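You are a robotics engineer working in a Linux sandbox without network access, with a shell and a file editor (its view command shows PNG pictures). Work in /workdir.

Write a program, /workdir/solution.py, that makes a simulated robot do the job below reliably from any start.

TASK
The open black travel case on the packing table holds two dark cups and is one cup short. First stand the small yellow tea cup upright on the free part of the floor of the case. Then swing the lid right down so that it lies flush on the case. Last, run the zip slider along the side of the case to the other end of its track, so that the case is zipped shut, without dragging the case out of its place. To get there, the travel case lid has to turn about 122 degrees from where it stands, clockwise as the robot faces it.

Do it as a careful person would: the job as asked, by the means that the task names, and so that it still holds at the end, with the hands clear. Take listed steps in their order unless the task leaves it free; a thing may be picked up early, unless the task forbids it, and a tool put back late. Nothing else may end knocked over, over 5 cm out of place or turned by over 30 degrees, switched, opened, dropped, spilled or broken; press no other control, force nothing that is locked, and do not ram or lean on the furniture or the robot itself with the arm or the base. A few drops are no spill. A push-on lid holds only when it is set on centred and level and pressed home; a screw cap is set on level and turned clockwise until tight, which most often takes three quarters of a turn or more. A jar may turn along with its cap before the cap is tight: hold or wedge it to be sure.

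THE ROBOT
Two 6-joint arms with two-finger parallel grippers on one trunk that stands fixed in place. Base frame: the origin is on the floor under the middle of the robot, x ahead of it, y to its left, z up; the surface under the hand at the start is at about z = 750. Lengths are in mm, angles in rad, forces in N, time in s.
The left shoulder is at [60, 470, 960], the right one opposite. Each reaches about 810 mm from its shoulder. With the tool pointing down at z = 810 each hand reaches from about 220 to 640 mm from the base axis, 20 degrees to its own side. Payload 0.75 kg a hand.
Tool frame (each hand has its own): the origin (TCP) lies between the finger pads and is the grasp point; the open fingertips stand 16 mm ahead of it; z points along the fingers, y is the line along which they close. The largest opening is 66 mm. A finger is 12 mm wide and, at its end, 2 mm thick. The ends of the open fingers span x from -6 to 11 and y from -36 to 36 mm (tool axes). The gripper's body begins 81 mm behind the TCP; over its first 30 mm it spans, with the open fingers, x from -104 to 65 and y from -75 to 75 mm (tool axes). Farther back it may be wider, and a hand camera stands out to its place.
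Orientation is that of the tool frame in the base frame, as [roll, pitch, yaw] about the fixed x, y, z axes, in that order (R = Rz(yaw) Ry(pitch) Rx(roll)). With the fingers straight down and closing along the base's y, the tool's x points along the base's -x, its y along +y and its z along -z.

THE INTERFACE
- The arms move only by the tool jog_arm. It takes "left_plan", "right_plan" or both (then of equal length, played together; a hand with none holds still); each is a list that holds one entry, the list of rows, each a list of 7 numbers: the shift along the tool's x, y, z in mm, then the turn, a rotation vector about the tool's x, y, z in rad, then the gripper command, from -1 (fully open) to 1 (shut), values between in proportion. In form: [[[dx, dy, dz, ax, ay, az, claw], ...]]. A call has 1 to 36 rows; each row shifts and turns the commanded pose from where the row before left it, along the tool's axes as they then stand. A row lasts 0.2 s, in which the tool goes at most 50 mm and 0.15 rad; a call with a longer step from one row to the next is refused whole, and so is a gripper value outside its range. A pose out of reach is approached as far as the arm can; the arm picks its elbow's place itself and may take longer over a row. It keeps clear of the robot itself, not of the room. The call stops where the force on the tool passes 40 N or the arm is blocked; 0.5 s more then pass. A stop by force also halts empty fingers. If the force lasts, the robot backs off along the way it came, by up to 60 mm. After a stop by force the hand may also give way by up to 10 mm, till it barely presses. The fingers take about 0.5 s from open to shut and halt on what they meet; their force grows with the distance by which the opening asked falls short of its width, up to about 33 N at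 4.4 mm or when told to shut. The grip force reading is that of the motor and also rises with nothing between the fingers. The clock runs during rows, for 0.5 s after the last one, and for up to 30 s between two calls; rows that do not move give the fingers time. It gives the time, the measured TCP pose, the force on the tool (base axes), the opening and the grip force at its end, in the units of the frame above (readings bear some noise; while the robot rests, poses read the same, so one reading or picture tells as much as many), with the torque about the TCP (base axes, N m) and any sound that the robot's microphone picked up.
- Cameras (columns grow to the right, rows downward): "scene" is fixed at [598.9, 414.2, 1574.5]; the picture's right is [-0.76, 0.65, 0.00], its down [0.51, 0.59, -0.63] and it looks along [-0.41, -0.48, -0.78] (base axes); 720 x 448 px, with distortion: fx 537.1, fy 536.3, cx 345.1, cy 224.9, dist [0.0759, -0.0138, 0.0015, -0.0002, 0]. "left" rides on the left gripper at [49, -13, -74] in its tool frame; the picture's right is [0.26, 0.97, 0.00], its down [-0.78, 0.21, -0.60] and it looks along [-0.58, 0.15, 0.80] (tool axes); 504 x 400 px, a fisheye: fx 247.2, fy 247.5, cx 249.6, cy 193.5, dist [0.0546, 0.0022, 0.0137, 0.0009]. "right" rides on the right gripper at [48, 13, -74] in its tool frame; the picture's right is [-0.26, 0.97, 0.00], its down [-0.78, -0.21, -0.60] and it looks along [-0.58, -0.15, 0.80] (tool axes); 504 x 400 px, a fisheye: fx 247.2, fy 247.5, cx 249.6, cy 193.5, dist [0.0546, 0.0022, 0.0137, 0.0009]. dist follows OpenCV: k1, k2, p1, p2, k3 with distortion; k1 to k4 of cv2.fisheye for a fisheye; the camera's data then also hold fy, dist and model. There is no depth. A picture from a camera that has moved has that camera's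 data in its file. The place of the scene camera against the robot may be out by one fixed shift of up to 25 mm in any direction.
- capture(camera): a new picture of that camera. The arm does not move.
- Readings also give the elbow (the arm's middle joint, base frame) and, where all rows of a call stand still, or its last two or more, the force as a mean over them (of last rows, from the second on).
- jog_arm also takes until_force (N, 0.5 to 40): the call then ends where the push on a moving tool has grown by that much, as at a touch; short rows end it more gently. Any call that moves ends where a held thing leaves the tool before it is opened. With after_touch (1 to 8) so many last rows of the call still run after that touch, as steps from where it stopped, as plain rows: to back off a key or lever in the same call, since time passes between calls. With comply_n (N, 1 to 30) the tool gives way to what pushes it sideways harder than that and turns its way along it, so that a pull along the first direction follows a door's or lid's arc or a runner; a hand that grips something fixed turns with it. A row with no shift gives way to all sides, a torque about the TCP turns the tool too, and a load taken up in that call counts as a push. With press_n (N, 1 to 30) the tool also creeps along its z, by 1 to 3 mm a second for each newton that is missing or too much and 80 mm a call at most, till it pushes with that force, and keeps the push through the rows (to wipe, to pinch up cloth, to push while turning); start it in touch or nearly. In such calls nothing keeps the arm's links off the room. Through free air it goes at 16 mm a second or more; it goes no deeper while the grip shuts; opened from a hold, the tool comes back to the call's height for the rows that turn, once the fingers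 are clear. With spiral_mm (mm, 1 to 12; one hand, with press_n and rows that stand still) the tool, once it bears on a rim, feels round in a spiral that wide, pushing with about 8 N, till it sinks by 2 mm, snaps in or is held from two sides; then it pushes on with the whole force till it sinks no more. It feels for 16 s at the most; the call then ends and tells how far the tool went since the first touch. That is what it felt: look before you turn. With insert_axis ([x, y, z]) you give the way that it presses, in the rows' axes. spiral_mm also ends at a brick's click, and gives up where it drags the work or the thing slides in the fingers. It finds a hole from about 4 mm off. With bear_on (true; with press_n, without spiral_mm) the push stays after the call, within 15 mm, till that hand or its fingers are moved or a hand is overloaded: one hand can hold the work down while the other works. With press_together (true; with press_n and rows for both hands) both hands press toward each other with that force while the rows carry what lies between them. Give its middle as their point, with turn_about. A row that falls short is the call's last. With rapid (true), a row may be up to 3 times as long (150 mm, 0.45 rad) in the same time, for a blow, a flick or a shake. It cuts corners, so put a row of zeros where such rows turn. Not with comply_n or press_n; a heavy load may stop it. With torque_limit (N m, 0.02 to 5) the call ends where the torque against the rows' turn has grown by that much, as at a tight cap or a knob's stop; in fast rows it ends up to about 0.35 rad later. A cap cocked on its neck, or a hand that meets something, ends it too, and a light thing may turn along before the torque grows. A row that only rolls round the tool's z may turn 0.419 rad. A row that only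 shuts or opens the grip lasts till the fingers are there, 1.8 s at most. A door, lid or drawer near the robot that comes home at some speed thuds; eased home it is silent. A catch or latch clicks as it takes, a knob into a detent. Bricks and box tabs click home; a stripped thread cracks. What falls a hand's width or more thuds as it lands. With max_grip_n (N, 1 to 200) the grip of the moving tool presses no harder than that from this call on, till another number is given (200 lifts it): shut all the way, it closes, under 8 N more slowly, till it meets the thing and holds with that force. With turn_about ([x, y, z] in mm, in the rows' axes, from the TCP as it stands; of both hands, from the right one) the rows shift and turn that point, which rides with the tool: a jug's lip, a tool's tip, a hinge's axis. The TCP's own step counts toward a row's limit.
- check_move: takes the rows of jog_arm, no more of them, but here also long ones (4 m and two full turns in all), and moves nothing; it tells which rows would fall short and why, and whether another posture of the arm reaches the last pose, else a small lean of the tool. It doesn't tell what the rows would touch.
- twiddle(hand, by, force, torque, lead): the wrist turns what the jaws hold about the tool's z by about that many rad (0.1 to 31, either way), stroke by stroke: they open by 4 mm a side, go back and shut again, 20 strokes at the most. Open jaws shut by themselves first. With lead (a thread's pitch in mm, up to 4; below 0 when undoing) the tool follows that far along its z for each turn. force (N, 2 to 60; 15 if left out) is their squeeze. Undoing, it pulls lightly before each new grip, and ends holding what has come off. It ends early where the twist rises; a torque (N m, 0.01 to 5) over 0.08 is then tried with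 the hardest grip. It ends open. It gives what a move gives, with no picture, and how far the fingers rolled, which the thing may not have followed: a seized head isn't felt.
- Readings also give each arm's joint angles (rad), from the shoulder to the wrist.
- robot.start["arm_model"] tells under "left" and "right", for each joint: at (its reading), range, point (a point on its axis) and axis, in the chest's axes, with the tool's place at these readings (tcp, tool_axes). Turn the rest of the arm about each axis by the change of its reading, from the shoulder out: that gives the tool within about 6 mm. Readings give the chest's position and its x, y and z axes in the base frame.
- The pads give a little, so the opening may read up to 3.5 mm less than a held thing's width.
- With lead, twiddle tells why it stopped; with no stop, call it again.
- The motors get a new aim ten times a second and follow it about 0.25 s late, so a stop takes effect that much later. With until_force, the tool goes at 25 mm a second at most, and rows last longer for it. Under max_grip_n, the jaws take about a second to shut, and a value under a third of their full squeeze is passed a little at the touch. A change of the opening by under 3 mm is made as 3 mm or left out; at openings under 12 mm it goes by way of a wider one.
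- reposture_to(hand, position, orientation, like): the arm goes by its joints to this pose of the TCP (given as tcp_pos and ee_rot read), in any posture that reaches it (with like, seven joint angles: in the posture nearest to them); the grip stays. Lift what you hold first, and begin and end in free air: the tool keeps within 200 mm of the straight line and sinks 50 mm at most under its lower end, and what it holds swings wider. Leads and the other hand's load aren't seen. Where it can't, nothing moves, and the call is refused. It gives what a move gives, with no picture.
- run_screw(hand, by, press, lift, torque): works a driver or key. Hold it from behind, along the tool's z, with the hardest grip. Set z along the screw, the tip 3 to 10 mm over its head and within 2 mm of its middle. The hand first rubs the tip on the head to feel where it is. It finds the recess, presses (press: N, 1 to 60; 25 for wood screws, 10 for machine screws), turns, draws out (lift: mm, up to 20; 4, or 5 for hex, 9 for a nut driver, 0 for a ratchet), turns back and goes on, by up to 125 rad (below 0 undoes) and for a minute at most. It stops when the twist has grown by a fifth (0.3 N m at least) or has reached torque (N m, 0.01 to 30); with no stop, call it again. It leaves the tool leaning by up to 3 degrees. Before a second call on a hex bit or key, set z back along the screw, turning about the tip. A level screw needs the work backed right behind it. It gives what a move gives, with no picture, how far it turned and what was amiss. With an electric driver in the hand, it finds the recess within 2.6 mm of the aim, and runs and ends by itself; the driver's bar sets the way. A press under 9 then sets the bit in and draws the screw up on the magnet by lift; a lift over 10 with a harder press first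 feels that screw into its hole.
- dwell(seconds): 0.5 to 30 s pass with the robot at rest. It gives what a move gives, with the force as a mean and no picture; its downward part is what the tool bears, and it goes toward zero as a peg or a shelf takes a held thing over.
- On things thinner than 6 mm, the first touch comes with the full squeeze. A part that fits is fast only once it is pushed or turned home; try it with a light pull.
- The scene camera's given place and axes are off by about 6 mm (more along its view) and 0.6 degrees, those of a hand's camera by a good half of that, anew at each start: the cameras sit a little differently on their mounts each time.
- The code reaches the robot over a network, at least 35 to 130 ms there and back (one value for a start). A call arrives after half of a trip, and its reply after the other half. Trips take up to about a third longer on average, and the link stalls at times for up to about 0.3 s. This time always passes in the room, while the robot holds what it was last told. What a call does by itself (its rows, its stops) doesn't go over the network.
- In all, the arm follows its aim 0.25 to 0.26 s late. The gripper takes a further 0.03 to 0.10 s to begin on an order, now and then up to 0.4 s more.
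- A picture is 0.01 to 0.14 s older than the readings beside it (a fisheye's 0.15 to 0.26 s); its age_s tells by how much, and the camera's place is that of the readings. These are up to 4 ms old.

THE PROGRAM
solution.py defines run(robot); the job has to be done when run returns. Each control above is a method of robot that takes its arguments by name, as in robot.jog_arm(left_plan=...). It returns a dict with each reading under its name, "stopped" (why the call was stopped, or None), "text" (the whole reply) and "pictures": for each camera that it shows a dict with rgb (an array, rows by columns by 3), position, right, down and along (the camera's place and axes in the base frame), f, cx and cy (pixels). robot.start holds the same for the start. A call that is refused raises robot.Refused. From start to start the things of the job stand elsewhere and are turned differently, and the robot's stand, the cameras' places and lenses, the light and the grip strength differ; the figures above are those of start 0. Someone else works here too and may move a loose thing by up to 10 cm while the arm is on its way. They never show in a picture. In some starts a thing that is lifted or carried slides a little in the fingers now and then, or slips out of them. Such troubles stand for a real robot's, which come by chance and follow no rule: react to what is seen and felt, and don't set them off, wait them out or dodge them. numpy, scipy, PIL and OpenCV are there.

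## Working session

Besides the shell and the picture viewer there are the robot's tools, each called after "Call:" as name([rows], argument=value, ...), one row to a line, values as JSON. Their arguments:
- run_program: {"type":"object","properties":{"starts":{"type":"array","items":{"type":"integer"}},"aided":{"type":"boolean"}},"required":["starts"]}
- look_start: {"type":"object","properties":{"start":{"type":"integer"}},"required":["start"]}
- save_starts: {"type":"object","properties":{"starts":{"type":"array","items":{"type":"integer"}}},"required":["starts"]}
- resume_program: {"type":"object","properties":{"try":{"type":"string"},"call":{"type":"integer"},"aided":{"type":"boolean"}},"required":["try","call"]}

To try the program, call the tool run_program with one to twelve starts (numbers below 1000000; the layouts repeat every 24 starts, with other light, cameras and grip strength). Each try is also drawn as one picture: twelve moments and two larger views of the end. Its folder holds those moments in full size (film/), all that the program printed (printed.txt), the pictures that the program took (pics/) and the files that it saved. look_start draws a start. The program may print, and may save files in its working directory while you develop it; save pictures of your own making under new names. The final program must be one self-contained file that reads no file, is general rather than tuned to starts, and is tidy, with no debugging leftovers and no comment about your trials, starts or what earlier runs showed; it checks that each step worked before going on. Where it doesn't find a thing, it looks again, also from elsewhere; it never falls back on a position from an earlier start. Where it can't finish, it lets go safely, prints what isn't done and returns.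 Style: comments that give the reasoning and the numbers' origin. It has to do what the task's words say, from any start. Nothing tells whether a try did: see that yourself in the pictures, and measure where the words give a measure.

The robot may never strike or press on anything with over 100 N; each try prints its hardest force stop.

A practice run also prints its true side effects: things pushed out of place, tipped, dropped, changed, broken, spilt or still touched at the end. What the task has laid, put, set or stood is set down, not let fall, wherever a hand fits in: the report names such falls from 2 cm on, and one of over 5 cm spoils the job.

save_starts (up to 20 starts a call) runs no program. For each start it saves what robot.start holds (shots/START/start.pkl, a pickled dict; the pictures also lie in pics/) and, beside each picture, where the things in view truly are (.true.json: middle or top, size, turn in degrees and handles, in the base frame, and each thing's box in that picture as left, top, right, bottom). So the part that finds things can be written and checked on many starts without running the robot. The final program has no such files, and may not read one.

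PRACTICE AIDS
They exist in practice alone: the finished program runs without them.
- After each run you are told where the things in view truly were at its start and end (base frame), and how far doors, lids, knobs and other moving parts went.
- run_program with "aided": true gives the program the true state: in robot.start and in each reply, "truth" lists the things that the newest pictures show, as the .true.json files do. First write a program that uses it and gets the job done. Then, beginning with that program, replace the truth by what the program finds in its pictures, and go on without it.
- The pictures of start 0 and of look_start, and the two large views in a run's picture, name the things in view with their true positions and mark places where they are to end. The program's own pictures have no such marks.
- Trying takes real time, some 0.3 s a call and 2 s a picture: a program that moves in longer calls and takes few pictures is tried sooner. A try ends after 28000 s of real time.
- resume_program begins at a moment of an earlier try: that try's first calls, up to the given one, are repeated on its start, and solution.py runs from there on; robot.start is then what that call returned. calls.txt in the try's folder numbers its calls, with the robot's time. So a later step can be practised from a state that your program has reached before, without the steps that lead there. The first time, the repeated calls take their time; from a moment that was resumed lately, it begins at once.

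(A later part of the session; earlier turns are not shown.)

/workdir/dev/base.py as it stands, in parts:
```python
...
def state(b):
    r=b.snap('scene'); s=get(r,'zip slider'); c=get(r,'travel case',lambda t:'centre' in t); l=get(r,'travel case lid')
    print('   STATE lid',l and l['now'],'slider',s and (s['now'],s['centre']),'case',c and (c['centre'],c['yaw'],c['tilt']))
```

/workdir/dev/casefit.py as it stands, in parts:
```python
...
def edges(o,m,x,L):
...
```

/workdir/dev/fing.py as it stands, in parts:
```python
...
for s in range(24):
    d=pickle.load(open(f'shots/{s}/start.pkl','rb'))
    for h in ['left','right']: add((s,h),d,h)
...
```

View /workdir/pics/m.png

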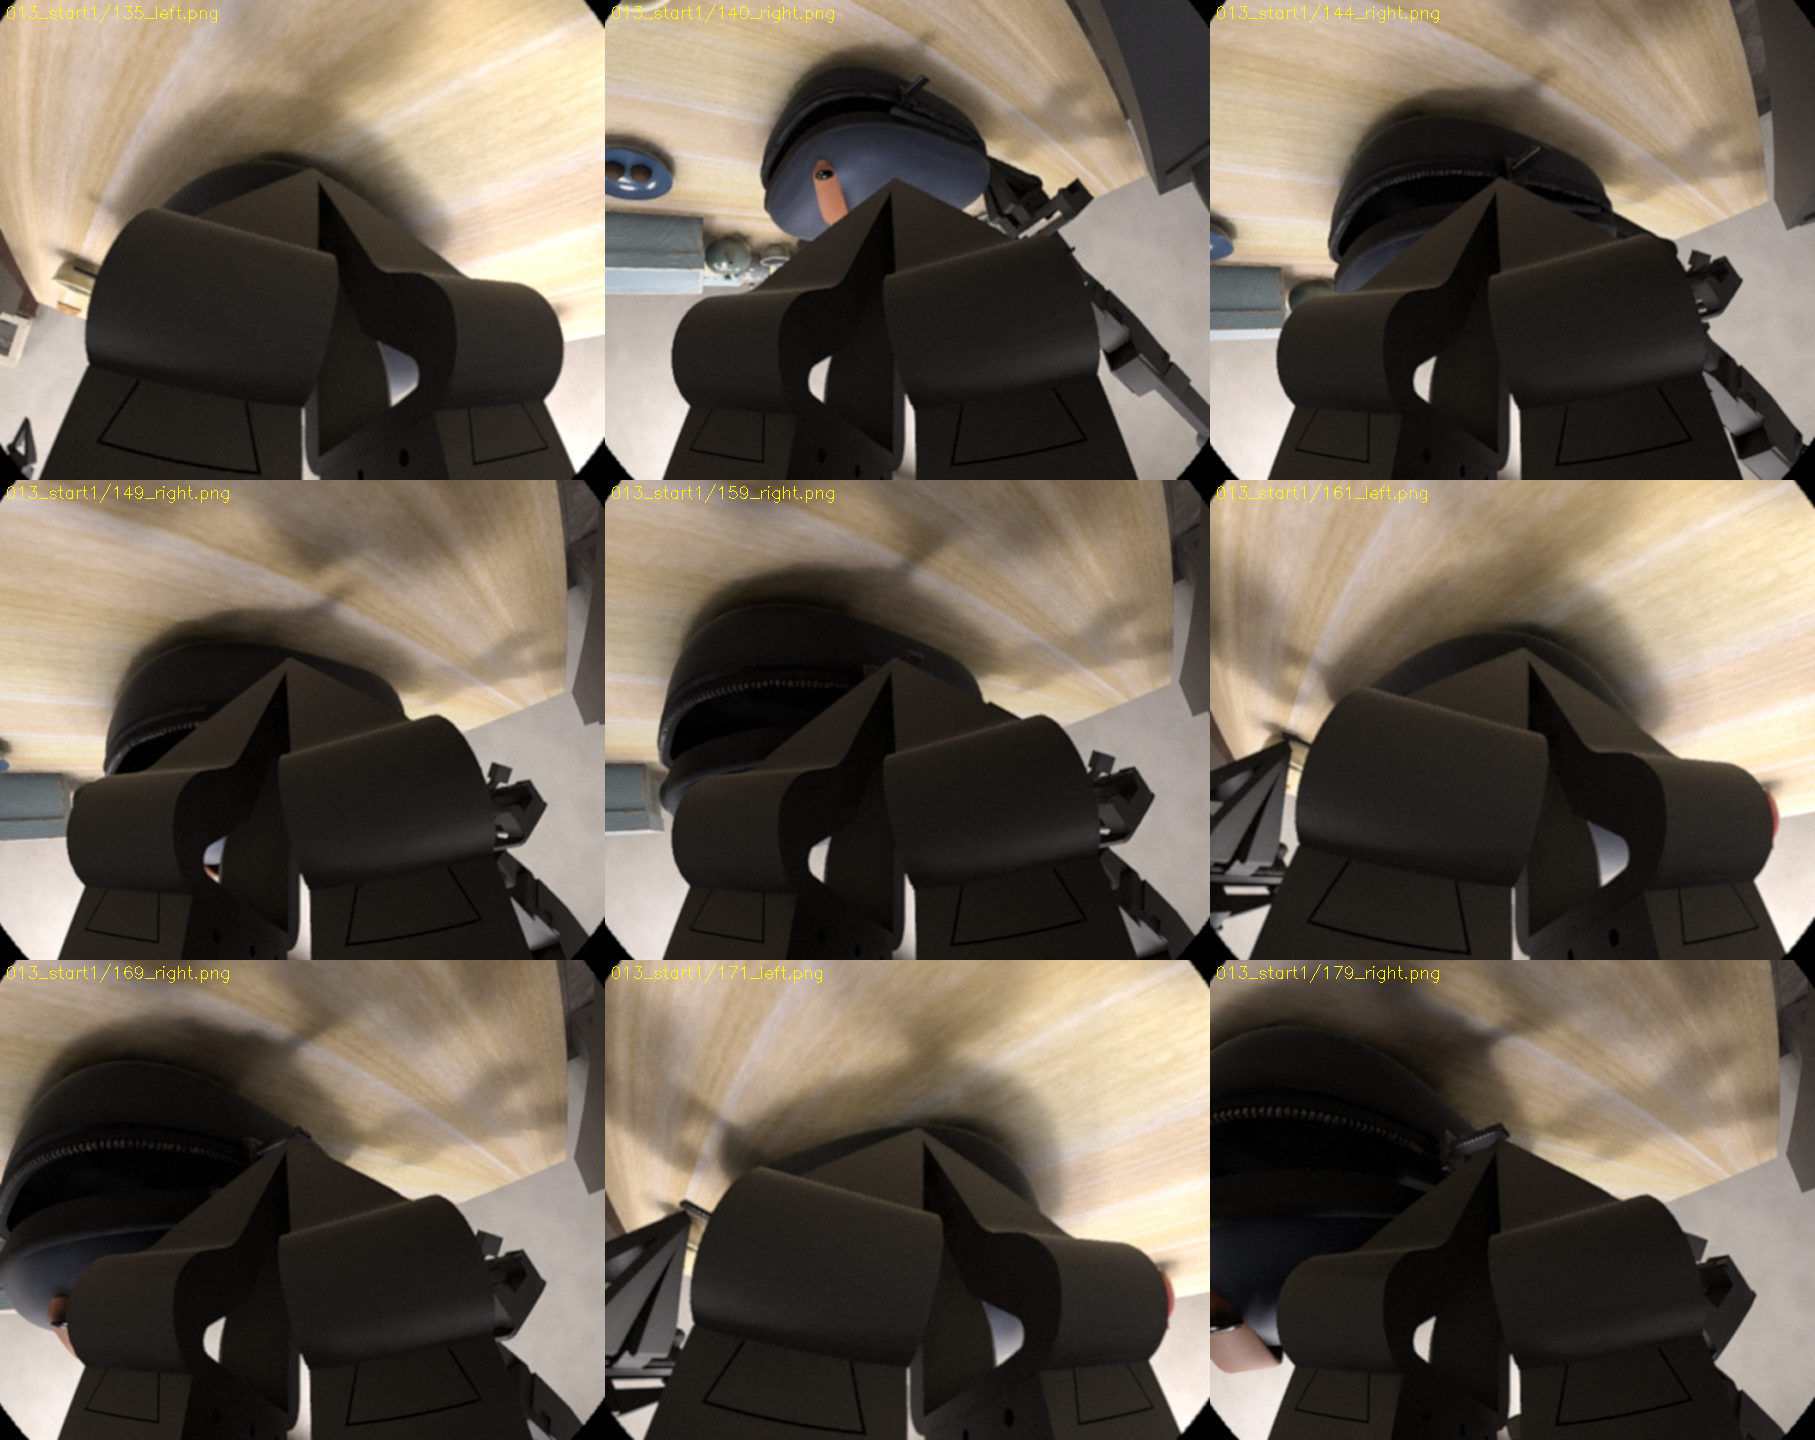

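```bash
cd /workdir && cat > /tmp/a.py <<'EOF'
import pickle,cv2,numpy as np,glob
rows=[]
for s in (1,4,10):
    r=[]
    for k in (14,16,18,20):
        d=pickle.load(open(glob.glob(f'runs/005_start{s}/snap_{k}_*')[0],'rb')); 
        im=d['pictures']['right']['rgb'][40:330,60:460,::-1]; r.append(im); print(s,k,d['right_tcp_pos'],d['right_ee_rot'],[t['centre'] for t in d['truth'] if t['name']=='tea cup' and t['size'][0]==60])
    rows.append(np.hstack(r))
cv2.imwrite('pics/m.png',np.vstack(rows))
EOF
python3 /tmp/a.py
```

```text
1 14 [262.7, -170.2, 920.6] [3.14, 0.185, -2.169] [[292.0, -127.0, 767.0]]
1 16 [273.5, -153.5, 873.8] [-3.141, 0.363, -2.164] [[292.0, -127.0, 767.0]]
1 18 [278.0, -147.1, 841.4] [3.141, 0.358, -2.164] [[292.0, -127.0, 767.0]]
1 20 [281.0, -142.2, 821.6] [-3.141, 0.354, -2.166] [[292.0, -127.0, 767.0]]
4 14 [332.4, -258.8, 917.8] [3.131, 0.179, -2.494] [[376.0, -228.0, 767.0]]
4 16 [347.0, -247.3, 873.1] [3.135, 0.359, -2.494] [[376.0, -228.0, 767.0]]
4 18 [352.4, -243.6, 842.2] [3.135, 0.347, -2.496] [[376.0, -228.0, 767.0], [750.0, -400.0, 767.0]]
4 20 [358.6, -237.9, 820.6] [3.137, 0.349, -2.492] [[376.0, -228.0, 767.0], [750.0, -400.0, 767.0]]
10 14 [319.2, -214.3, 919.0] [3.134, 0.183, -2.368] [[357.0, -178.0, 767.0]]
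10 16 [332.7, -202.0, 873.8] [3.136, 0.36, -2.372] [[357.0, -178.0, 767.0]]
10 18 [337.6, -197.1, 840.8] [3.138, 0.347, -2.372] [[357.0, -178.0, 767.0]]
10 20 [342.7, -192.3, 820.4] [3.138, 0.346, -2.372] [[357.0, -178.0, 767.0]]
```

View /workdir/pics/m.png

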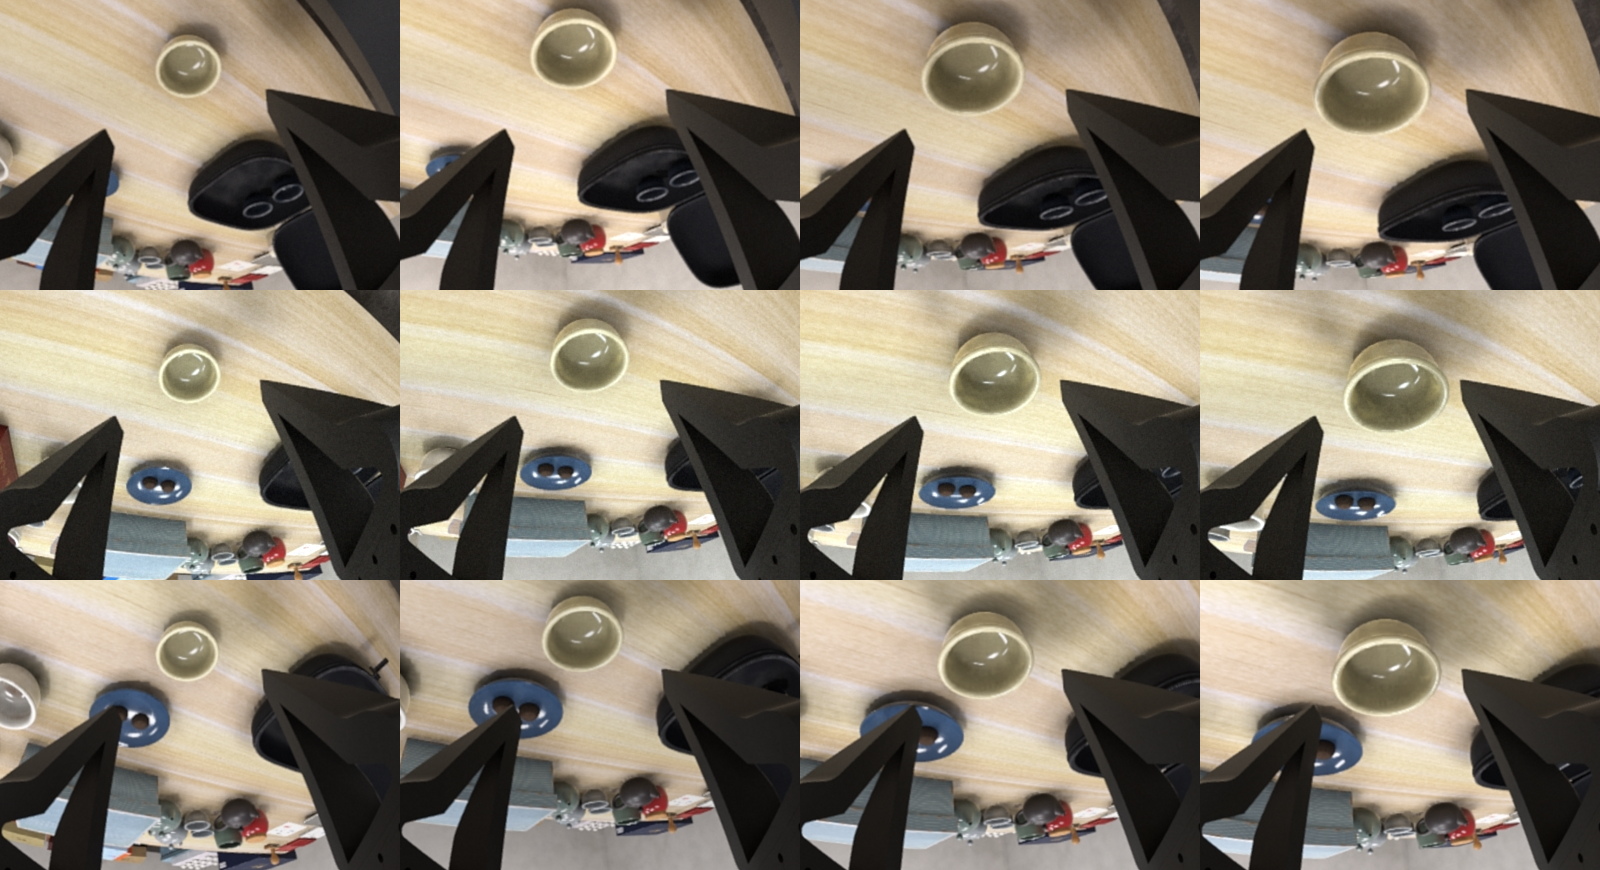

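```bash
mkdir -p /workdir/src && cd /workdir && cat > src/a_head.py <<'EOF'
"""Stand the yellow tea cup in the travel case, close the lid and run the zip.

The right hand moves the cup; the left hand closes the lid and pulls the slider.
A hand truly lies some millimetres and degrees off its readings, but by nearly the
same amount in nearby postures.  So each hand measures its target with its own
camera, from close by, and then moves by its own readings.  The scene camera gives
first guesses, the case's heading and a fixed reference for whether the case moved.

Lengths are in mm; angles are in rad, or in degrees where deg() stands round them.
"""
from collections import namedtuple

import cv2
import numpy as np
from scipy.ndimage import map_coordinates
from scipy.spatial.transform import Rotation

deg = np.radians
UP = np.array([0., 0., 1.])
TABLE = 750.

# The case, measured from pictures.  Its frame has the origin on the table under its
# middle, the hinge on the +y side and the zip slider on the -x side.
CASE_HALF = np.array([89.3, 107.3])     # half sizes of the rim ...
CASE_POWER = 3.47                       # ... which is a superellipse of this power
CASE_RIM = 46.
CASE_FLOOR = 5.
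HINGE = np.array([0., 107.5, 47.])
# Side profiles as (height, inset from the rim); the lid's heights count from the hinge.
BASE_PROFILE = [(0, 30), (4, 10.5), (10, 7.2), (20, 3.5), (32, 1.6), (40, .6), (46, .7)]
LID_PROFILE = [(3.1, .9), (8.6, 1.7), (15.8, 4.1), (26.7, 8.9), (35.8, 15.5), (41.3, 26.4), (44.9, 55)]
LID_OPEN = deg(125)
LID_DOWN = deg(3.7)                     # where its springy hinge leaves the lid
TAB_X, TAB_Z = -106., 47.               # middle of the slider's tab: 18 long, 8 wide
TRACK = (-45., 50.)                     # y of the tab: unzipped, zipped
# Midway between the dark cups (they end at y = +8) and the wall opposite the hinge.
FREE_SPOT = np.array([0., -38., CASE_FLOOR])

# The yellow cup is a bowl, widest at its lip.
CUP_RADIUS, CUP_HEIGHT = 30., 34.
LIP_RADIUS, LIP_HEIGHT = 27.5, 33.      # crest of the bright lip


class Unfinished(Exception):
    """A step can't be completed; the text says why."""


def unit(v):
    return v / np.linalg.norm(v, axis=-1, keepdims=True)


def turn(vector):
    """Rotation matrix of a rotation vector."""
    return cv2.Rodrigues(np.asarray(vector, float))[0]


def turn_vector(matrix):
    return Rotation.from_matrix(matrix).as_rotvec()


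def level(heading):
    """Level unit vector toward a heading."""
    return np.array([np.cos(heading), np.sin(heading), 0.])


def aim(heading, lean):
    """Tool axes with the fingers leaning from straight down toward a heading.

    The jaws close level and across the heading; the hand's camera looks along it.
    """
    return turn(UP * heading) @ turn([0, -lean, 0]) @ np.diag([-1., 1., -1.])


EOF
cat > src/b_vision.py <<'EOF'
# ---------------------------------------------------------------- pictures

class View:
    """A picture with its camera.  Fits may turn the camera about `pivot`."""

    def __init__(self, picture):
        self.rgb = picture['rgb'].astype(np.float32)
        self.gray = cv2.GaussianBlur(self.rgb.mean(2), (0, 0), .7)
        self.focal = np.array([picture['f'], picture['fy']])
        self.middle = np.array([picture['cx'], picture['cy']])
        self.dist = picture['dist']
        self.fisheye = picture['model'] == 'fisheye'
        self.place = self.pivot = np.array(picture['position'], float)
        u, _, vt = np.linalg.svd(np.array([picture[k] for k in ('right', 'down', 'along')]).T)
        self.axes = u @ vt
        self.hidden = np.zeros(self.gray.shape, np.uint8)
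        # How far the camera may be off, in height and in angle (the scene camera's figures).
        self.doubt_z, self.doubt_turn = 12., deg(.6)

    def pose(self, error):
        R = turn(error)
        return self.pivot + R @ (self.place - self.pivot), R @ self.axes

    def project(self, points, pose=None):
        place, axes = pose or (self.place, self.axes)
        x, y, z = np.moveaxis((points - place) @ axes, -1, 0)
        k = self.dist
        # The polynomials are capped outside the field of view, where they would fold back.
        if self.fisheye:
            r = np.hypot(x, y) + 1e-9
            t = np.arctan2(r, z)
            t2 = np.minimum(t * t, 2.5)
            gain = t / r * (1 + t2 * (k[0] + t2 * (k[1] + t2 * (k[2] + t2 * k[3]))))
            u, v = x * gain, y * gain
        else:
            x, y = x / np.maximum(z, 1), y / np.maximum(z, 1)
            r2 = np.minimum(x * x + y * y, 1.5)
            gain = 1 + r2 * (k[0] + r2 * (k[1] + r2 * k[4]))
            u = x * gain + 2 * k[2] * x * y + k[3] * (r2 + 2 * x * x)
            v = y * gain + 2 * k[3] * x * y + k[2] * (r2 + 2 * y * y)
        return np.stack([u, v], -1) * self.focal + self.middle

    def shows(self, uv):
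        """Which pixels lie in the picture and aren't covered by the hand's own fingers."""
        inside = ((uv > 3) & (uv < np.array(self.gray.shape[::-1]) - 4)).all(-1)
        return inside & (sample(self.hidden, uv, 0) == 0)

    def steps(self, uv, normal, reach):
        """Offset along each normal (px) of the best dark-to-light edge, and if there is one."""
        t = np.arange(-reach - 3, reach + 3.1, .5)
        line = sample(self.gray, uv[:, None] + t[:, None] * normal[:, None])
        # A ratio over 4 px favours black-on-table edges over the soft edges of shadows.
        contrast = np.log((line[:, 10:-2] + 15) / (line[:, 2:-10] + 15))
        best = np.argmax(contrast * (1 - .3 * (t[6:-6] / (reach + 1)) ** 2), 1)
        offset = t[6:-6][best]
        rise, between = np.maximum(np.diff(line), 0) ** 2, t[1:] - .25
        for _ in range(2):
            weight = rise * np.exp(-.5 * ((between - offset[:, None]) / 1.8) ** 2)
            offset = (weight * between).sum(1) / (weight.sum(1) + 1e-9)
        return offset, contrast[np.arange(len(uv)), best] > .5

    def ridges(self, uv, normal, reach):
        """The same for the cup's bright lip; here `normal` is one millimetre long."""
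        t = np.arange(-reach - 4, reach + 4.1, .25)
        line = np.log(sample(self.gray, uv[:, None] + t[:, None] * normal[:, None]) + 15)
        # The lip, 5 mm wide, stands out well from the inside but little from the table.
        crest = sum(line[:, 16 + i:len(t) - 16 + i] for i in range(-5, 6)) / 11
        contrast = crest - .7 * line[:, 1:-31] - .3 * line[:, 31:-1]
        best = np.argmax(contrast, 1)
        return t[16:-16][best], contrast[np.arange(len(uv)), best] > .06


def sample(image, uv, order=1):
    return map_coordinates(image, [uv[..., 1], uv[..., 0]], order=order, mode='nearest')


def normals(tangent):
    return unit(np.c_[-tangent[:, 1], tangent[:, 0]])


def fit(outline, search, guess, doubt, reaches):
    """Fit a model's outline to the picture, with an ever shorter search for the edges.

    outline(x) gives pixels, their normals and a function that predicts those pixels
    for other parameters.  `doubt` is the guess's standard deviation.  Returns the
    parameters and the number of outline points that agree with the picture, and that
    were in view.
    """
    x = guess = np.array(guess, float)
    doubt = np.array(doubt, float)
    for reach in reaches:
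        uv, normal, predict = outline(x)
        if len(uv) < 12:
            return x, 0, 1
        offset, found = search(uv, normal, reach)
        across = normal / (normal ** 2).sum(1, keepdims=True)
        noise = .3 + reach / 6

        def miss(x):
            return (((predict(x) - uv) * across).sum(1) - offset)[found] / noise

        for _ in range(3):      # Gauss-Newton with Cauchy weights, in units of the doubts
            r = miss(x)
            J = np.array([miss(x + d) - r for d in np.diag(doubt * 1e-3)]) * 1e3
            weighted = J / (1 + r * r / 2)
            x = x - doubt * np.linalg.solve(weighted @ J.T + np.eye(len(x)),
                                            weighted @ r + (x - guess) / doubt)
    return x, np.sum(np.abs(miss(x)) < 2), len(uv)


def table_map(view, height, step):
    """The picture laid flat at a height over all that the arms reach: points, pixels."""
    points = np.stack(np.meshgrid(np.arange(140., 700, step), np.arange(-620., 620, step), [height],
                                  indexing='ij'), -1)[:, :, 0]
    return points, view.project(points)


def peaks(score, count, spacing):
    """Indices of the highest local maxima above zero, best first."""
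    found = np.argwhere((score > 0) & (score == cv2.dilate(score, np.ones((spacing, spacing), np.uint8))))
    return sorted(map(tuple, found), key=lambda at: -score[at])[:count]


# ---------------------------------------------------------------- the hand's own fingers

# Outline of the +y finger as its camera sees it, y counted from the pad, and two convex
# hulls that cover the finger and its linkage (tool axes; measured from pictures).
FINGER = np.array([[14.4, 15.75, -15], [8, 2.4, 16.5], [8, 0, 16.5], [-1.7, 0, 16.5], [-23.9, 6.1, -45]])
FINGER_HULLS = [
    np.array([[9, -1, 18], [9, 4, 18], [-3, -1, 18], [17, 17, -15], [-32, 5, -62], [-25, 5, -90], [28, 8, -70]]),
    np.array([[17, 17, -15], [17, 3, -15], [28, 3, -28], [28, 36, -28], [34, 3, -40], [34, 38, -40],
              [28, 8, -70], [28, 40, -70], [-25, 40, -70], [-25, 5, -90]])]


def fit_mount(view, mount, opening):
    """Where a hand's camera truly sits on the tool, from the outline of the open fingers.

    The given mount is off by more than the 3 mm that the jaws leave beside the cup.
    Returns None if too little of the fingers shows against a light background.
    """
    points, along = [], []
    for a, b, shares in [(0, 1, np.linspace(0, .95, 12)), (2, 3, np.linspace(.25, .75, 4)),
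                         (3, 4, np.linspace(.05, 1, 14))]:
        points += [FINGER[a] + s * (FINGER[b] - FINGER[a]) + [0, opening / 2, 0] for s in shares]
        along += [unit(FINGER[b] - FINGER[a])] * len(shares)
    points = np.vstack([points, np.array(points) * [1, -1, 1]])
    along = np.vstack([along, np.array(along) * [-1, 1, -1]])

    def pose(x):
        return mount[0] + x[:3], turn(x[3:]) @ mount[1]

    def outline(x):
        uv = view.project(points, pose(x))
        return uv, normals(view.project(points + along, pose(x)) - uv), lambda x: view.project(points, pose(x))

    x, agree, seen = fit(outline, view.steps, np.zeros(6), [4, 3, 4] + [deg(.3)] * 3, (18, 12, 6, 3, 2))
    return pose(x) if agree > .7 * seen else None


def hide_fingers(view, mount, opening):
    share = np.linspace(0, 1, 5)[:, None, None, None]
    for hull in FINGER_HULLS:
        # Points between the corners too, since the fisheye bends straight edges.
        points = (share * hull[:, None] + (1 - share) * hull).reshape(-1, 3) + [0, opening / 2, 0]
        for side in (1, -1):
            uv = view.project(points * [1, side, 1], mount)
            cv2.fillConvexPoly(view.hidden, cv2.convexHull(uv.round().astype(np.int32)), 1)
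    view.hidden = cv2.dilate(view.hidden, np.ones((9, 9), np.uint8))


# ---------------------------------------------------------------- the case

class Case(namedtuple('Case', 'origin yaw lid error agree')):
    """The case as one camera sees it; `error` is how that camera is truly turned."""

    def at(self, point):
        return self.origin + np.asarray(point, float) @ turn(UP * self.yaw).T

    def local(self, point):
        return (point - self.origin) @ turn(UP * self.yaw)


def shell(profile):
    t = np.linspace(0, 2 * np.pi, 72, endpoint=False)
    ring = np.c_[np.cos(t), np.sin(t)]
    ring /= (np.abs(ring) ** CASE_POWER).sum(1, keepdims=True) ** (1 / CASE_POWER)
    return np.vstack([np.c_[ring * (CASE_HALF - inset), np.full(len(t), z)] for z, inset in profile])


BASE_SHELL = shell(BASE_PROFILE)
LID_SHELL = shell(LID_PROFILE) - [0, HINGE[1], 0]


def on_lid(points, angle):
    """Points given from the hinge, in the lid's axes, in the case's frame."""
    return HINGE + np.asarray(points, float) @ turn([-angle, 0, 0]).T


def silhouette(body, eye):
    """Points 6 mm apart on the outline of a convex body as seen from `eye`."""
    ahead = unit(body.mean(0) - eye)
    side = unit(np.cross(ahead, [1, .1, .2]))
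    flat = (body - eye) @ np.c_[side, np.cross(ahead, side)] / np.maximum((body - eye) @ ahead, 1)[:, None]
    corners = cv2.convexHull(flat.astype(np.float32), returnPoints=False)[:, 0]
    loop = body[np.r_[corners, corners[0]]]
    way = np.r_[0, np.cumsum(np.linalg.norm(np.diff(loop, axis=0), axis=1))]
    return np.stack([np.interp(np.arange(0, way[-1], 6), way, c) for c in loop.T], -1)


def fit_case(view, origin, yaw, lid, doubt_yaw, doubt_lid=deg(3), reaches=(20, 12, 7, 4, 3, 2)):
    """Fit the black silhouette of base and lid.  None unless half of it agrees."""

    def outline(x):
        eye = (view.pose(x[5:])[0] - x[:3]) @ turn(UP * x[3])
        base = silhouette(BASE_SHELL, eye)
        cover = silhouette(LID_SHELL, (eye - HINGE) @ turn([-x[4], 0, 0]))

        def pixels(x):
            points = x[:3] + np.vstack([base, on_lid(cover, x[4])]) @ turn(UP * x[3]).T
            return view.project(points, view.pose(x[5:]))

        uv = pixels(x)
        loops, normal, free = np.split(uv, [len(base)]), [], []
        for loop, other in (loops, loops[::-1]):
            n = normals(np.roll(loop, -1, 0) - np.roll(loop, 1, 0))
            n *= np.sign(((loop - loop.mean(0)) * n).sum())
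            behind = cv2.fillPoly(np.zeros_like(view.hidden), [other.round().astype(np.int32)], 1)
            normal.append(n)
            free.append(view.shows(loop) & view.shows(loop + 3 * n) & (sample(behind, loop + 3 * n, 0) == 0))
        free = np.concatenate(free)
        return uv[free], np.vstack(normal)[free], lambda x: pixels(x)[free]

    x, agree, seen = fit(outline, view.steps, np.r_[origin, yaw, lid, 0, 0, 0],
                         [40, 40, view.doubt_z, doubt_yaw, doubt_lid] + [view.doubt_turn] * 3, reaches)
    # 50 points are 300 mm of outline, nearly half of the way round the base.
    return Case(x[:3], x[3], x[4], x[5:], agree) if agree > max(.5 * seen, 50) else None


def find_case(view, lid, near=None, doubt_yaw=deg(10)):
    """Search the table for the case, or only the 15 cm round an earlier sighting."""
    step = 5.
    points, uv = table_map(view, TABLE + CASE_RIM, step)
    shown = view.shows(uv)
    if not shown.any():
        return None
    gray = sample(view.gray, uv)
    # +1 where it is black (under 0.4 of the table's brightness), -1 where light.
    black = (np.where(gray < .4 * np.percentile(gray[shown], 75), 1, -1) * shown).astype(np.float32)
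    grid = np.stack(np.mgrid[-35:36, -35:36], -1) * step
    size = (np.abs(grid / CASE_HALF) ** CASE_POWER).sum(-1) ** (1 / CASE_POWER)
    inside, around = size < .9, (size > 1.15) & (size < 1.45)
    score = cv2.filter2D(black, -1, inside / inside.sum() - around / around.sum(), borderType=cv2.BORDER_CONSTANT)
    if near:
        score *= np.linalg.norm(points - near.at(UP * CASE_RIM), axis=-1) < 150
    # The lid is such a black patch too: the full silhouette tells them apart.
    guesses = [points[at] - UP * CASE_RIM for at in peaks(score - .4, 3, 15)] + ([near.origin] if near else [])
    cases = [fit_case(view, guess, near.yaw if near else 0., lid, doubt_yaw) for guess in guesses]
    return max(filter(None, cases), key=lambda case: case.agree, default=None)


def find_tab(view, case):
    """The y of the slider's tab in the case's frame: a dark bar that sticks out over the table."""
    y = np.arange(TRACK[0] - 25, TRACK[1] + 25, .5)
    points = np.stack(np.meshgrid(TAB_X + np.arange(-6., 2.), y, [TAB_Z], indexing='ij'), -1)[:, :, 0]
    uv = view.project(case.at(points), view.pose(case.error))
    light = np.where(view.shows(uv), np.log(sample(view.gray, uv) + 15), np.nan).mean(0)
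    bar = np.convolve(light, np.ones(13) / 13, 'same')
    contrast = np.nan_to_num(np.minimum(bar[:-40], bar[40:]) - bar[20:-20])     # against 10 mm to each side
    if contrast.max() < .25:
        return None
    close = np.abs(np.arange(len(contrast)) - contrast.argmax()) < 12
    return np.average(y[20:-20], weights=np.maximum(contrast - contrast.max() / 2, 0) * close)


# ---------------------------------------------------------------- the cup

Cup = namedtuple('Cup', 'foot tilt agree')
CIRCLE = np.array([level(a) for a in np.linspace(0, 2 * np.pi, 48, endpoint=False)])


def fit_cup(view, foot):
    """Fit the circle of the cup's lip.  None unless it shows well and the inside is yellow."""

    def pixels(x, radius=LIP_RADIUS):
        return view.project(x[:3] + UP * LIP_HEIGHT + radius * CIRCLE @ turn([x[3], x[4], 0]).T)

    def outline(x):
        uv = pixels(x)
        free = view.shows(uv)
        return uv[free], (pixels(x, LIP_RADIUS + 1) - uv)[free], lambda x: pixels(x)[free]

    x, agree, seen = fit(outline, view.ridges, np.r_[foot, 0, 0],
                         [15, 15, view.doubt_z, view.doubt_turn, view.doubt_turn], (6, 4, 2, 2))
    if agree < max(.7 * seen, 24):
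        return None
    inside, table = (np.median([sample(c, uv) for c in np.moveaxis(view.rgb, -1, 0)], 1) + 1
                     for uv in (pixels(x, 19), pixels(x, 300)))
    return Cup(x[:3], np.hypot(x[3], x[4]), (agree, seen, np.log(inside / table).round(2), np.log(inside/inside[2]).round(2)))


def find_cup(view, near=None, radius=130.):
    """Search the table for the cup, or only round where it was seen or put."""
    step = 2.
    points, uv = table_map(view, (TABLE if near is None else near[2]) + LIP_HEIGHT, step)
    shown = view.shows(uv)
    light = np.log(sample(view.gray, uv) + 15).astype(np.float32)
    score = np.zeros_like(light)
    for scale in (.93, 1., 1.07):       # a camera's height is only roughly known
        total = 0
        for out in CIRCLE[::2]:
            lip, inner, outer = (np.roll(light, -np.round(out[:2] * r * scale / step).astype(int), (0, 1))
                                 for r in (LIP_RADIUS, LIP_RADIUS - 6, LIP_RADIUS + 6))
            # Capped, so that only a ring that is bright all the way round scores.
            total = total + np.clip(lip - inner, -.3, .15) + np.clip(lip - outer, -.3, .05)
        score = np.maximum(score, total / 24 * shown)
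    if near is not None:
        score *= np.linalg.norm(points[..., :2] - near[:2], axis=-1) < radius
    cups = [(score[at], fit_cup(view, points[at] - UP * LIP_HEIGHT)) for at in peaks(score - .05, 6, 15)]
    return cups


EOF
cat > dev/t_scene.py <<'EOF'
import pickle,json,glob,time,sys
exec(open('src/a_head.py').read()+open('src/b_vision.py').read())
np.set_printoptions(precision=1,suppress=True,linewidth=200)
for s in range(24):
    d=pickle.load(open(f'shots/{s}/start.pkl','rb'))
    T=[t for f in glob.glob(f'shots/{s}/pics/*.true.json') for t in (lambda j:j['things'] if isinstance(j,dict) else j)(json.load(open(f)))]
    c=np.array([t['centre'] for t in T if t['name']=='travel case' and 'centre' in t][0])-[0,0,23]
    cup=[np.array(t['centre'])-[0,0,17] for t in T if t['name']=='tea cup' and t['size'][0]==60 and t['centre'][0]<700]
    v=View(d['pictures']['scene']); t0=time.time(); k=find_case(v,LID_OPEN); t1=time.time()
    print(s,c,'case',k and (k.origin-c,np.degrees([k.yaw,k.lid]),k.agree),'tab',k and find_tab(v,k),'%.1fs'%(t1-t0))
    for sc,u in find_cup(v):
        if u: print('     cup %.2f'%sc,u.foot-cup[0] if cup else u.foot,str(u.agree[:2]).replace('np.int64',''),u.agree[2].tolist(),u.agree[3].tolist())
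print(time.time()-t1)
EOF
python3 dev/t_scene.py
```

```text
0 [400.  50. 750.] case (array([ 14.6, -14.9,   6.3]), array([  0.1, 124. ]), np.int64(168)) tab -43.041569859325044 0.1s
     cup 0.20 [ 45.  265.9 -82.3] ((48), 48) [-1.8300000429153442, -1.6299999952316284, -1.190000057220459] [-0.38999998569488525, -0.27000001072883606, 0.0]
     cup 0.20 [114.9 259.9 -82.7] ((48), 48) [-1.909999966621399, -1.6799999475479126, -1.340000033378601] [-0.3400000035762787, -0.18000000715255737, 0.0]
     cup 0.20 [  2.2 -19.3 -12.2] ((48), 48) [0.6100000143051147, 0.6899999976158142, 0.4000000059604645] [0.3400000035762787, 0.28999999165534973, 0.0]
1 [400. 100. 750.] case (array([24.5,  2.5,  1.1]), array([  0.6, 123. ]), np.int64(199)) tab None 0.1s
     cup 0.20 [125.9 275.6 -87. ] ((48), 48) [-1.9299999475479126, -1.7100000381469727, -1.2799999713897705] [-0.4399999976158142, -0.27000001072883606, 0.0]
     cup 0.20 [125.8 275.7 -87.2] ((48), 48) [-1.9299999475479126, -1.7100000381469727, -1.2899999618530273] [-0.4399999976158142, -0.27000001072883606, 0.0]
     cup 0.20 [ 10.5   4.7 -11.6] ((48), 48) [0.25, 0.17000000178813934, -0.05999999865889549] [0.27000001072883606, 0.23000000417232513, 0.0]
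     cup 0.20 [ 55.  281.1 -88.9] ((48), 48) [-1.9199999570846558, -1.649999976158142, -1.2100000381469727] [-0.4399999976158142, -0.27000001072883606, 0.0]
2 [400. 100. 750.] case (array([-27.6,  -6.2,  11. ]), array([  0.8, 124.3]), np.int64(174)) tab None 0.1s
     cup 0.20 [ 86.2 329.8 -73.8] ((44), 48) [-1.6799999475479126, -1.4500000476837158, -1.2300000190734863] [-0.4300000071525574, -0.23999999463558197, 0.0]
     cup 0.19 [ 15.  335.  -72.8] ((43), 48) [-2.130000114440918, -1.8799999952316284, -1.4500000476837158] [-0.4300000071525574, -0.25999999046325684, 0.0]
     cup 0.17 [  3.5 -11.3   4.4] ((46), 48) [0.28999999165534973, 0.3499999940395355, 0.05000000074505806] [0.38999998569488525, 0.3100000023841858, 0.0]
3 [400.  50. 750.] case (array([ 20.7, -14.1,  -5.5]), array([  0. , 123.9]), np.int64(170)) tab -43.59285032197242 0.1s
     cup 0.20 [  5.  -11.7 -10.9] ((48), 48) [0.1899999976158142, 0.25999999046325684, 0.019999999552965164] [0.20999999344348907, 0.20000000298023224, 0.0]
     cup 0.19 [ 16.1 280.4 -63.6] ((48), 48) [-1.9299999475479126, -1.690000057220459, -1.2899999618530273] [-0.5199999809265137, -0.30000001192092896, 0.0]
     cup 0.18 [-53.9 286.2 -63.8] ((48), 48) [-1.940000057220459, -1.690000057220459, -1.2400000095367432] [-0.5400000214576721, -0.3100000023841858, 0.0]
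4 [450.  50. 750.] case (array([2.5, 4.9, 0.9]), array([  0.4, 123.3]), np.int64(195)) tab -43.36445702466876 0.1s
     cup 0.19 [-24.4   3.7  -5.8] ((48), 48) [0.10000000149011612, 0.6200000047683716, 0.3499999940395355] [0.3199999928474426, 0.27000001072883606, 0.0]
     cup 0.18 [-44.8 331.6 -84.1] ((44), 48) [-2.049999952316284, -1.809999942779541, -1.3600000143051147] [-0.4300000071525574, -0.27000001072883606, 0.0]
     cup 0.17 [ 23.1 326.3 -86.5] ((48), 48) [-2.130000114440918, -1.8300000429153442, -1.3799999952316284] [-0.4300000071525574, -0.25, 0.0]
5 [400.  50. 750.] case (array([  8.2, -24. ,  -6.8]), array([ -0.1, 124.7]), np.int64(169)) tab -44.34077709584444 0.1s
     cup 0.19 [ -5.5  -8.6 -25.8] ((48), 48) [0.0, 0.6899999976158142, 0.4099999964237213] [0.20000000298023224, 0.20000000298023224, 0.0]
     cup 0.18 [-97.8 310.3 -95. ] ((38), 48) [-2.059999942779541, -1.8200000524520874, -1.350000023841858] [-0.5799999833106995, -0.36000001430511475, 0.0]
     cup 0.17 [-29.7 304.7 -96.4] ((40), 48) [-1.9600000381469727, -1.7000000476837158, -1.25] [-0.5600000023841858, -0.3400000035762787, 0.0]
6 [450.  50. 750.] case (array([6.8, 6.8, 7.3]), array([ -1.1, 125.6]), np.int64(175)) tab -45.06304652225255 0.1s
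     cup 0.19 [-33.    9.6   6.3] ((48), 48) [0.7900000214576721, 0.7200000286102295, 0.4399999976158142] [0.30000001192092896, 0.25999999046325684, 0.0]
     cup 0.19 [ 21.1 223.7 -56.4] ((44), 48) [-1.9900000095367432, -1.7799999713897705, -1.3200000524520874] [-0.4300000071525574, -0.2800000011920929, 0.0]
     cup 0.19 [ 89.2 217.4 -59. ] ((47), 48) [-2.0999999046325684, -1.7899999618530273, -1.3799999952316284] [-0.5099999904632568, -0.25999999046325684, 0.0]
7 [400. 100. 750.] case (array([-4.2,  7.7, 12.2]), array([  0.8, 123.1]), np.int64(166)) tab -43.00796092719875 0.1s
     cup 0.20 [ 22.7 321.2 -77. ] ((48), 48) [-1.559999942779541, -1.340000033378601, -1.1299999952316284] [-0.4300000071525574, -0.25, 0.0]
     cup 0.20 [ 22.9 321.1 -76.4] ((48), 48) [-1.6100000143051147, -1.3899999856948853, -1.1200000047683716] [-0.4300000071525574, -0.25, 0.0]
     cup 0.20 [ 92.3 316.1 -78.3] ((48), 48) [-1.8200000524520874, -1.5499999523162842, -1.2100000381469727] [-0.4000000059604645, -0.23000000417232513, 0.0]
     cup 0.20 [-17.2   2.3   5.1] ((48), 48) [0.6100000143051147, 0.5799999833106995, 0.30000001192092896] [0.3100000023841858, 0.27000001072883606, 0.0]
8 [400.  50. 750.] case (array([  4.6, -23.8,  -2.9]), array([ -1., 126.]), np.int64(175)) tab -45.24756621849722 0.1s
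     cup 0.20 [-14.6 -14.9  -5.6] ((48), 48) [0.009999999776482582, -0.03999999910593033, -0.12999999523162842] [0.3799999952316284, 0.30000001192092896, 0.0]
     cup 0.18 [-33.9 205.6 -76.9] ((47), 48) [-2.0199999809265137, -1.7599999904632568, -1.340000033378601] [-0.3700000047683716, -0.20999999344348907, 0.0]
     cup 0.18 [-99.6 211.4 -72.9] ((45), 48) [-2.0399999618530273, -1.7899999618530273, -1.3700000047683716] [-0.3799999952316284, -0.20999999344348907, 0.0]
9 [400.  50. 750.] case (array([11.7,  6.3, -6. ]), array([  0.5, 123.3]), np.int64(188)) tab -43.548528177913 0.1s
     cup 0.20 [-4.4  4.7 -8.7] ((48), 48) [-0.09000000357627869, 0.75, 0.5] [0.3199999928474426, 0.23999999463558197, 0.0]
     cup 0.20 [-26.1 351.7 -73.5] ((48), 48) [-2.0199999809265137, -1.7799999713897705, -1.350000023841858] [-0.4300000071525574, -0.2800000011920929, 0.0]
     cup 0.19 [-97.3 357.1 -74.9] ((48), 48) [-2.069999933242798, -1.8300000429153442, -1.409999966621399] [-0.4300000071525574, -0.28999999165534973, 0.0]
10 [350.  50. 750.] case (array([10.6, -0.8,  1.2]), array([  0.5, 123.4]), np.int64(181)) tab -43.798677577155374 0.1s
     cup 0.20 [-102.6  287.4  -64. ] ((48), 48) [-1.940000057220459, -1.690000057220459, -1.1799999475479126] [-0.38999998569488525, -0.27000001072883606, 0.0]
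     cup 0.20 [-102.5  287.4  -63.8] ((48), 48) [-1.940000057220459, -1.690000057220459, -1.1799999475479126] [-0.38999998569488525, -0.27000001072883606, 0.0]
     cup 0.19 [-31.2 281.6 -62.6] ((48), 48) [-1.9600000381469727, -1.7200000286102295, -1.2400000095367432] [-0.36000001430511475, -0.25, 0.0]
     cup 0.19 [-12.7   4.8   4.8] ((48), 48) [0.07000000029802322, 0.6399999856948853, 0.3400000035762787] [0.3700000047683716, 0.27000001072883606, 0.0]
11 [400. 100. 750.] case (array([ -9.6, -10.3,   3.1]), array([  0.4, 133.3]), np.int64(181)) tab -40.2089951916657 0.1s
     cup 0.20 [156.  267.8 -69.1] ((48), 48) [-1.8799999952316284, -1.559999942779541, -1.190000057220459] [-0.4099999964237213, -0.20000000298023224, 0.0]
     cup 0.20 [-11.8  19.6   0.6] ((48), 48) [0.6700000166893005, 0.5099999904632568, 0.25] [0.28999999165534973, 0.23999999463558197, 0.0]
     cup 0.19 [ 85.7 275.1 -70.9] ((48), 48) [-1.850000023841858, -1.590000033378601, -1.1200000047683716] [-0.4300000071525574, -0.2800000011920929, 0.0]
12 [450.  50. 750.] case (array([26. ,  2.3, -5.3]), array([  0.7, 125.1]), np.int64(178)) tab -42.169804317851835 0.1s
     cup 0.20 [ 47.5 452.4 -68.3] ((48), 48) [-1.9800000190734863, -1.7400000095367432, -1.2400000095367432] [-0.4099999964237213, -0.2800000011920929, 0.0]
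     cup 0.20 [ 47.4 452.6 -68.5] ((48), 48) [-1.9800000190734863, -1.7400000095367432, -1.25] [-0.4099999964237213, -0.2800000011920929, 0.0]
     cup 0.20 [119.8 444.9 -64.9] ((48), 48) [-2.0999999046325684, -1.809999942779541, -1.3799999952316284] [-0.4300000071525574, -0.25999999046325684, 0.0]
     cup 0.20 [19.3 14.9 -8.6] ((48), 48) [-0.09000000357627869, -0.029999999329447746, -0.11999999731779099] [0.33000001311302185, 0.27000001072883606, 0.0]
13 [400. 100. 750.] case (array([-5.8,  9. ,  2.2]), array([  1.1, 123.3]), np.int64(161)) tab -42.92992231138122 0.1s
     cup 0.20 [128.9 355.6 -86.1] ((48), 48) [-1.8799999952316284, -1.6799999475479126, -1.2699999809265137] [-0.3499999940395355, -0.23000000417232513, 0.0]
     cup 0.19 [-10.8  -7.6 -25.7] ((48), 48) [0.6399999856948853, 0.800000011920929, 0.5299999713897705] [0.33000001311302185, 0.27000001072883606, 0.0]
     cup 0.18 [ 58.7 361.3 -85.9] ((48), 48) [-1.8799999952316284, -1.6699999570846558, -1.309999942779541] [-0.3400000035762787, -0.23000000417232513, 0.0]
     cup 0.10 [ 424.1 -109.5  -18.6] ((40), 40) [-0.5, -0.5199999809265137, -0.3700000047683716] [-0.05999999865889549, -0.03999999910593033, 0.0]
14 [450.  50. 750.] case (array([23.8, -9.3, 16.7]), array([  0. , 122.4]), np.int64(201)) tab -43.286242015824804 0.1s
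     cup 0.20 [ 35.7 361.  -65.2] ((48), 48) [-1.9199999570846558, -1.6699999570846558, -1.190000057220459] [-0.38999998569488525, -0.25, 0.0]
     cup 0.20 [107.3 354.  -63.1] ((48), 48) [-2.0199999809265137, -1.7799999713897705, -1.3700000047683716] [-0.4000000059604645, -0.25, 0.0]
     cup 0.20 [107.2 354.2 -63.3] ((48), 48) [-2.0299999713897705, -1.7799999713897705, -1.3700000047683716] [-0.4000000059604645, -0.25, 0.0]
     cup 0.20 [ 1.6 -2.   9.1] ((48), 48) [0.15000000596046448, 0.14000000059604645, 0.009999999776482582] [0.3400000035762787, 0.27000001072883606, 0.0]
15 [400.  50. 750.] case (array([ 6.6, -0.1, -1.2]), array([ -1.6, 127.2]), np.int64(116)) tab -45.0562677257152 0.1s
     cup 0.20 [ 6.8 17.6 -2.5] ((48), 48) [0.6399999856948853, 0.7400000095367432, 0.4699999988079071] [0.36000001430511475, 0.28999999165534973, 0.0]
     cup 0.19 [-44.9 393.6 -71.7] ((48), 48) [-0.8899999856948853, -0.7599999904632568, -0.5099999904632568] [-0.3700000047683716, -0.23000000417232513, 0.0]
     cup 0.13 [ 34.1 387.7 -56.6] ((28), 32) [-1.6100000143051147, -1.5, -1.190000057220459] [-0.3700000047683716, -0.20999999344348907, 0.0]
16 [450.  50. 750.] case (array([ 30.7, -10.9,  -2. ]), array([ -0.5, 125.3]), np.int64(176)) tab -44.60391927706267 0.1s
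     cup 0.19 [ 9.9 -7.  -3.5] ((48), 48) [-0.0, -0.09000000357627869, -0.20999999344348907] [0.23999999463558197, 0.23000000417232513, 0.0]
     cup 0.18 [-32.  256.6 -72.3] ((48), 48) [-2.0799999237060547, -1.809999942779541, -1.3200000524520874] [-0.5400000214576721, -0.28999999165534973, 0.0]
     cup 0.17 [-101.   262.   -71.4] ((44), 48) [-2.130000114440918, -1.8200000524520874, -1.3899999856948853] [-0.5400000214576721, -0.28999999165534973, 0.0]
17 [400.  50. 750.] case (array([  9.9, -23.8,  -7.3]), array([ -0.8, 126.3]), np.int64(111)) tab -43.714353927584156 0.1s
     cup 0.19 [ -8.7 -17.5  -5.3] ((48), 48) [0.09000000357627869, 0.15000000596046448, 0.11999999731779099] [0.33000001311302185, 0.25, 0.0]
     cup 0.19 [-99.7 209.8 -68. ] ((48), 48) [-1.309999942779541, -1.2100000381469727, -0.9700000286102295] [-0.3700000047683716, -0.25, 0.0]
     cup 0.15 [-27.8 205.6 -64.6] ((46), 48) [-1.399999976158142, -1.2899999618530273, -0.9800000190734863] [-0.36000001430511475, -0.23000000417232513, 0.0]
18 [350.  50. 750.] case (array([  4.8, -16.1,  -7. ]), array([ -4.4, 123.6]), np.int64(80)) tab -51.34344090999352 0.1s
     cup 0.20 [ 48.5 202.3 -53.2] ((48), 48) [-1.0199999809265137, -0.8600000143051147, -0.6499999761581421] [-0.44999998807907104, -0.25, 0.0]
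     cup 0.20 [20.   2.2  6.2] ((48), 48) [0.800000011920929, 0.75, 0.46000000834465027] [0.2800000011920929, 0.25, 0.0]
     cup 0.14 [123.4 198.1 -46.4] ((31), 31) [-1.7100000381469727, -1.4600000381469727, -1.0800000429153442] [-0.4000000059604645, -0.23999999463558197, 0.0]
19 [400. 100. 750.] case (array([ 12.2, -16.4,   6.3]), array([  0.9, 123.5]), np.int64(186)) tab None 0.1s
     cup 0.20 [ -3.5 -16.9   1.5] ((48), 48) [0.46000000834465027, 0.5699999928474426, 0.20999999344348907] [0.25, 0.23000000417232513, 0.0]
     cup 0.20 [-27.7 309.  -83. ] ((48), 48) [-1.8300000429153442, -1.5499999523162842, -1.1799999475479126] [-0.47999998927116394, -0.2800000011920929, 0.0]
     cup 0.20 [-98.6 314.1 -84.3] ((48), 48) [-1.8300000429153442, -1.5199999809265137, -1.1100000143051147] [-0.5, -0.27000001072883606, 0.0]
20 [400.  50. 750.] case (array([ 4.2, 21.8,  9. ]), array([  0.9, 123.2]), np.int64(117)) tab None 0.1s
     cup 0.20 [ 2.2 21.5 -4. ] ((48), 48) [0.7699999809265137, 0.6899999976158142, 0.3400000035762787] [0.2800000011920929, 0.23000000417232513, 0.0]
     cup 0.20 [ 87.1 201.8 -78.5] ((48), 48) [-1.409999966621399, -1.2100000381469727, -0.9700000286102295] [-0.38999998569488525, -0.25, 0.0]
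     cup 0.20 [157.4 196.7 -78.1] ((48), 48) [-0.9800000190734863, -0.8899999856948853, -0.7599999904632568] [-0.4399999976158142, -0.23999999463558197, 0.0]
21 [350.  50. 750.] case (array([ 11.9, -19.3, -43.6]), array([ -2.2, 123.8]), np.int64(164)) tab -46.79780852390811 0.1s
     cup 0.19 [-13.4 -11.8 -20. ] ((48), 48) [0.23000000417232513, 0.6299999952316284, 0.3799999952316284] [0.3100000023841858, 0.25, 0.0]
     cup 0.16 [-50.8 322.9 -83.6] ((36), 48) [-1.8700000047683716, -1.649999976158142, -1.25] [-0.41999998688697815, -0.25999999046325684, 0.0]
22 [350.  50. 750.] case (array([27.8, -1. ,  3.9]), array([  0.6, 123.2]), np.int64(186)) tab -43.201874471872344 0.1s
     cup 0.20 [-28.  301.1 -79.5] ((48), 48) [-1.850000023841858, -1.6100000143051147, -1.149999976158142] [-0.3799999952316284, -0.23999999463558197, 0.0]
     cup 0.20 [ 42.9 295.6 -78. ] ((48), 48) [-2.0299999713897705, -1.7699999809265137, -1.3200000524520874] [-0.3499999940395355, -0.20999999344348907, 0.0]
     cup 0.20 [19.1  7.4 -6. ] ((48), 48) [-0.05999999865889549, -0.019999999552965164, -0.10999999940395355] [0.3799999952316284, 0.28999999165534973, 0.0]Traceback (most recent call last):
  File "/workdir/dev/t_scene.py", line 7, in <module>
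    c=np.array([t['centre'] for t in T if t['name']=='travel case' and 'centre' in t][0])-[0,0,23]
               ~~~~~~~~~~~~~~~~~~~~~~~~~~~~~~~~~~~~~~~~~~~~~~~~~~~~~~~~~~~~~~~~~~~~~~^^^
IndexError: list index out of range
```

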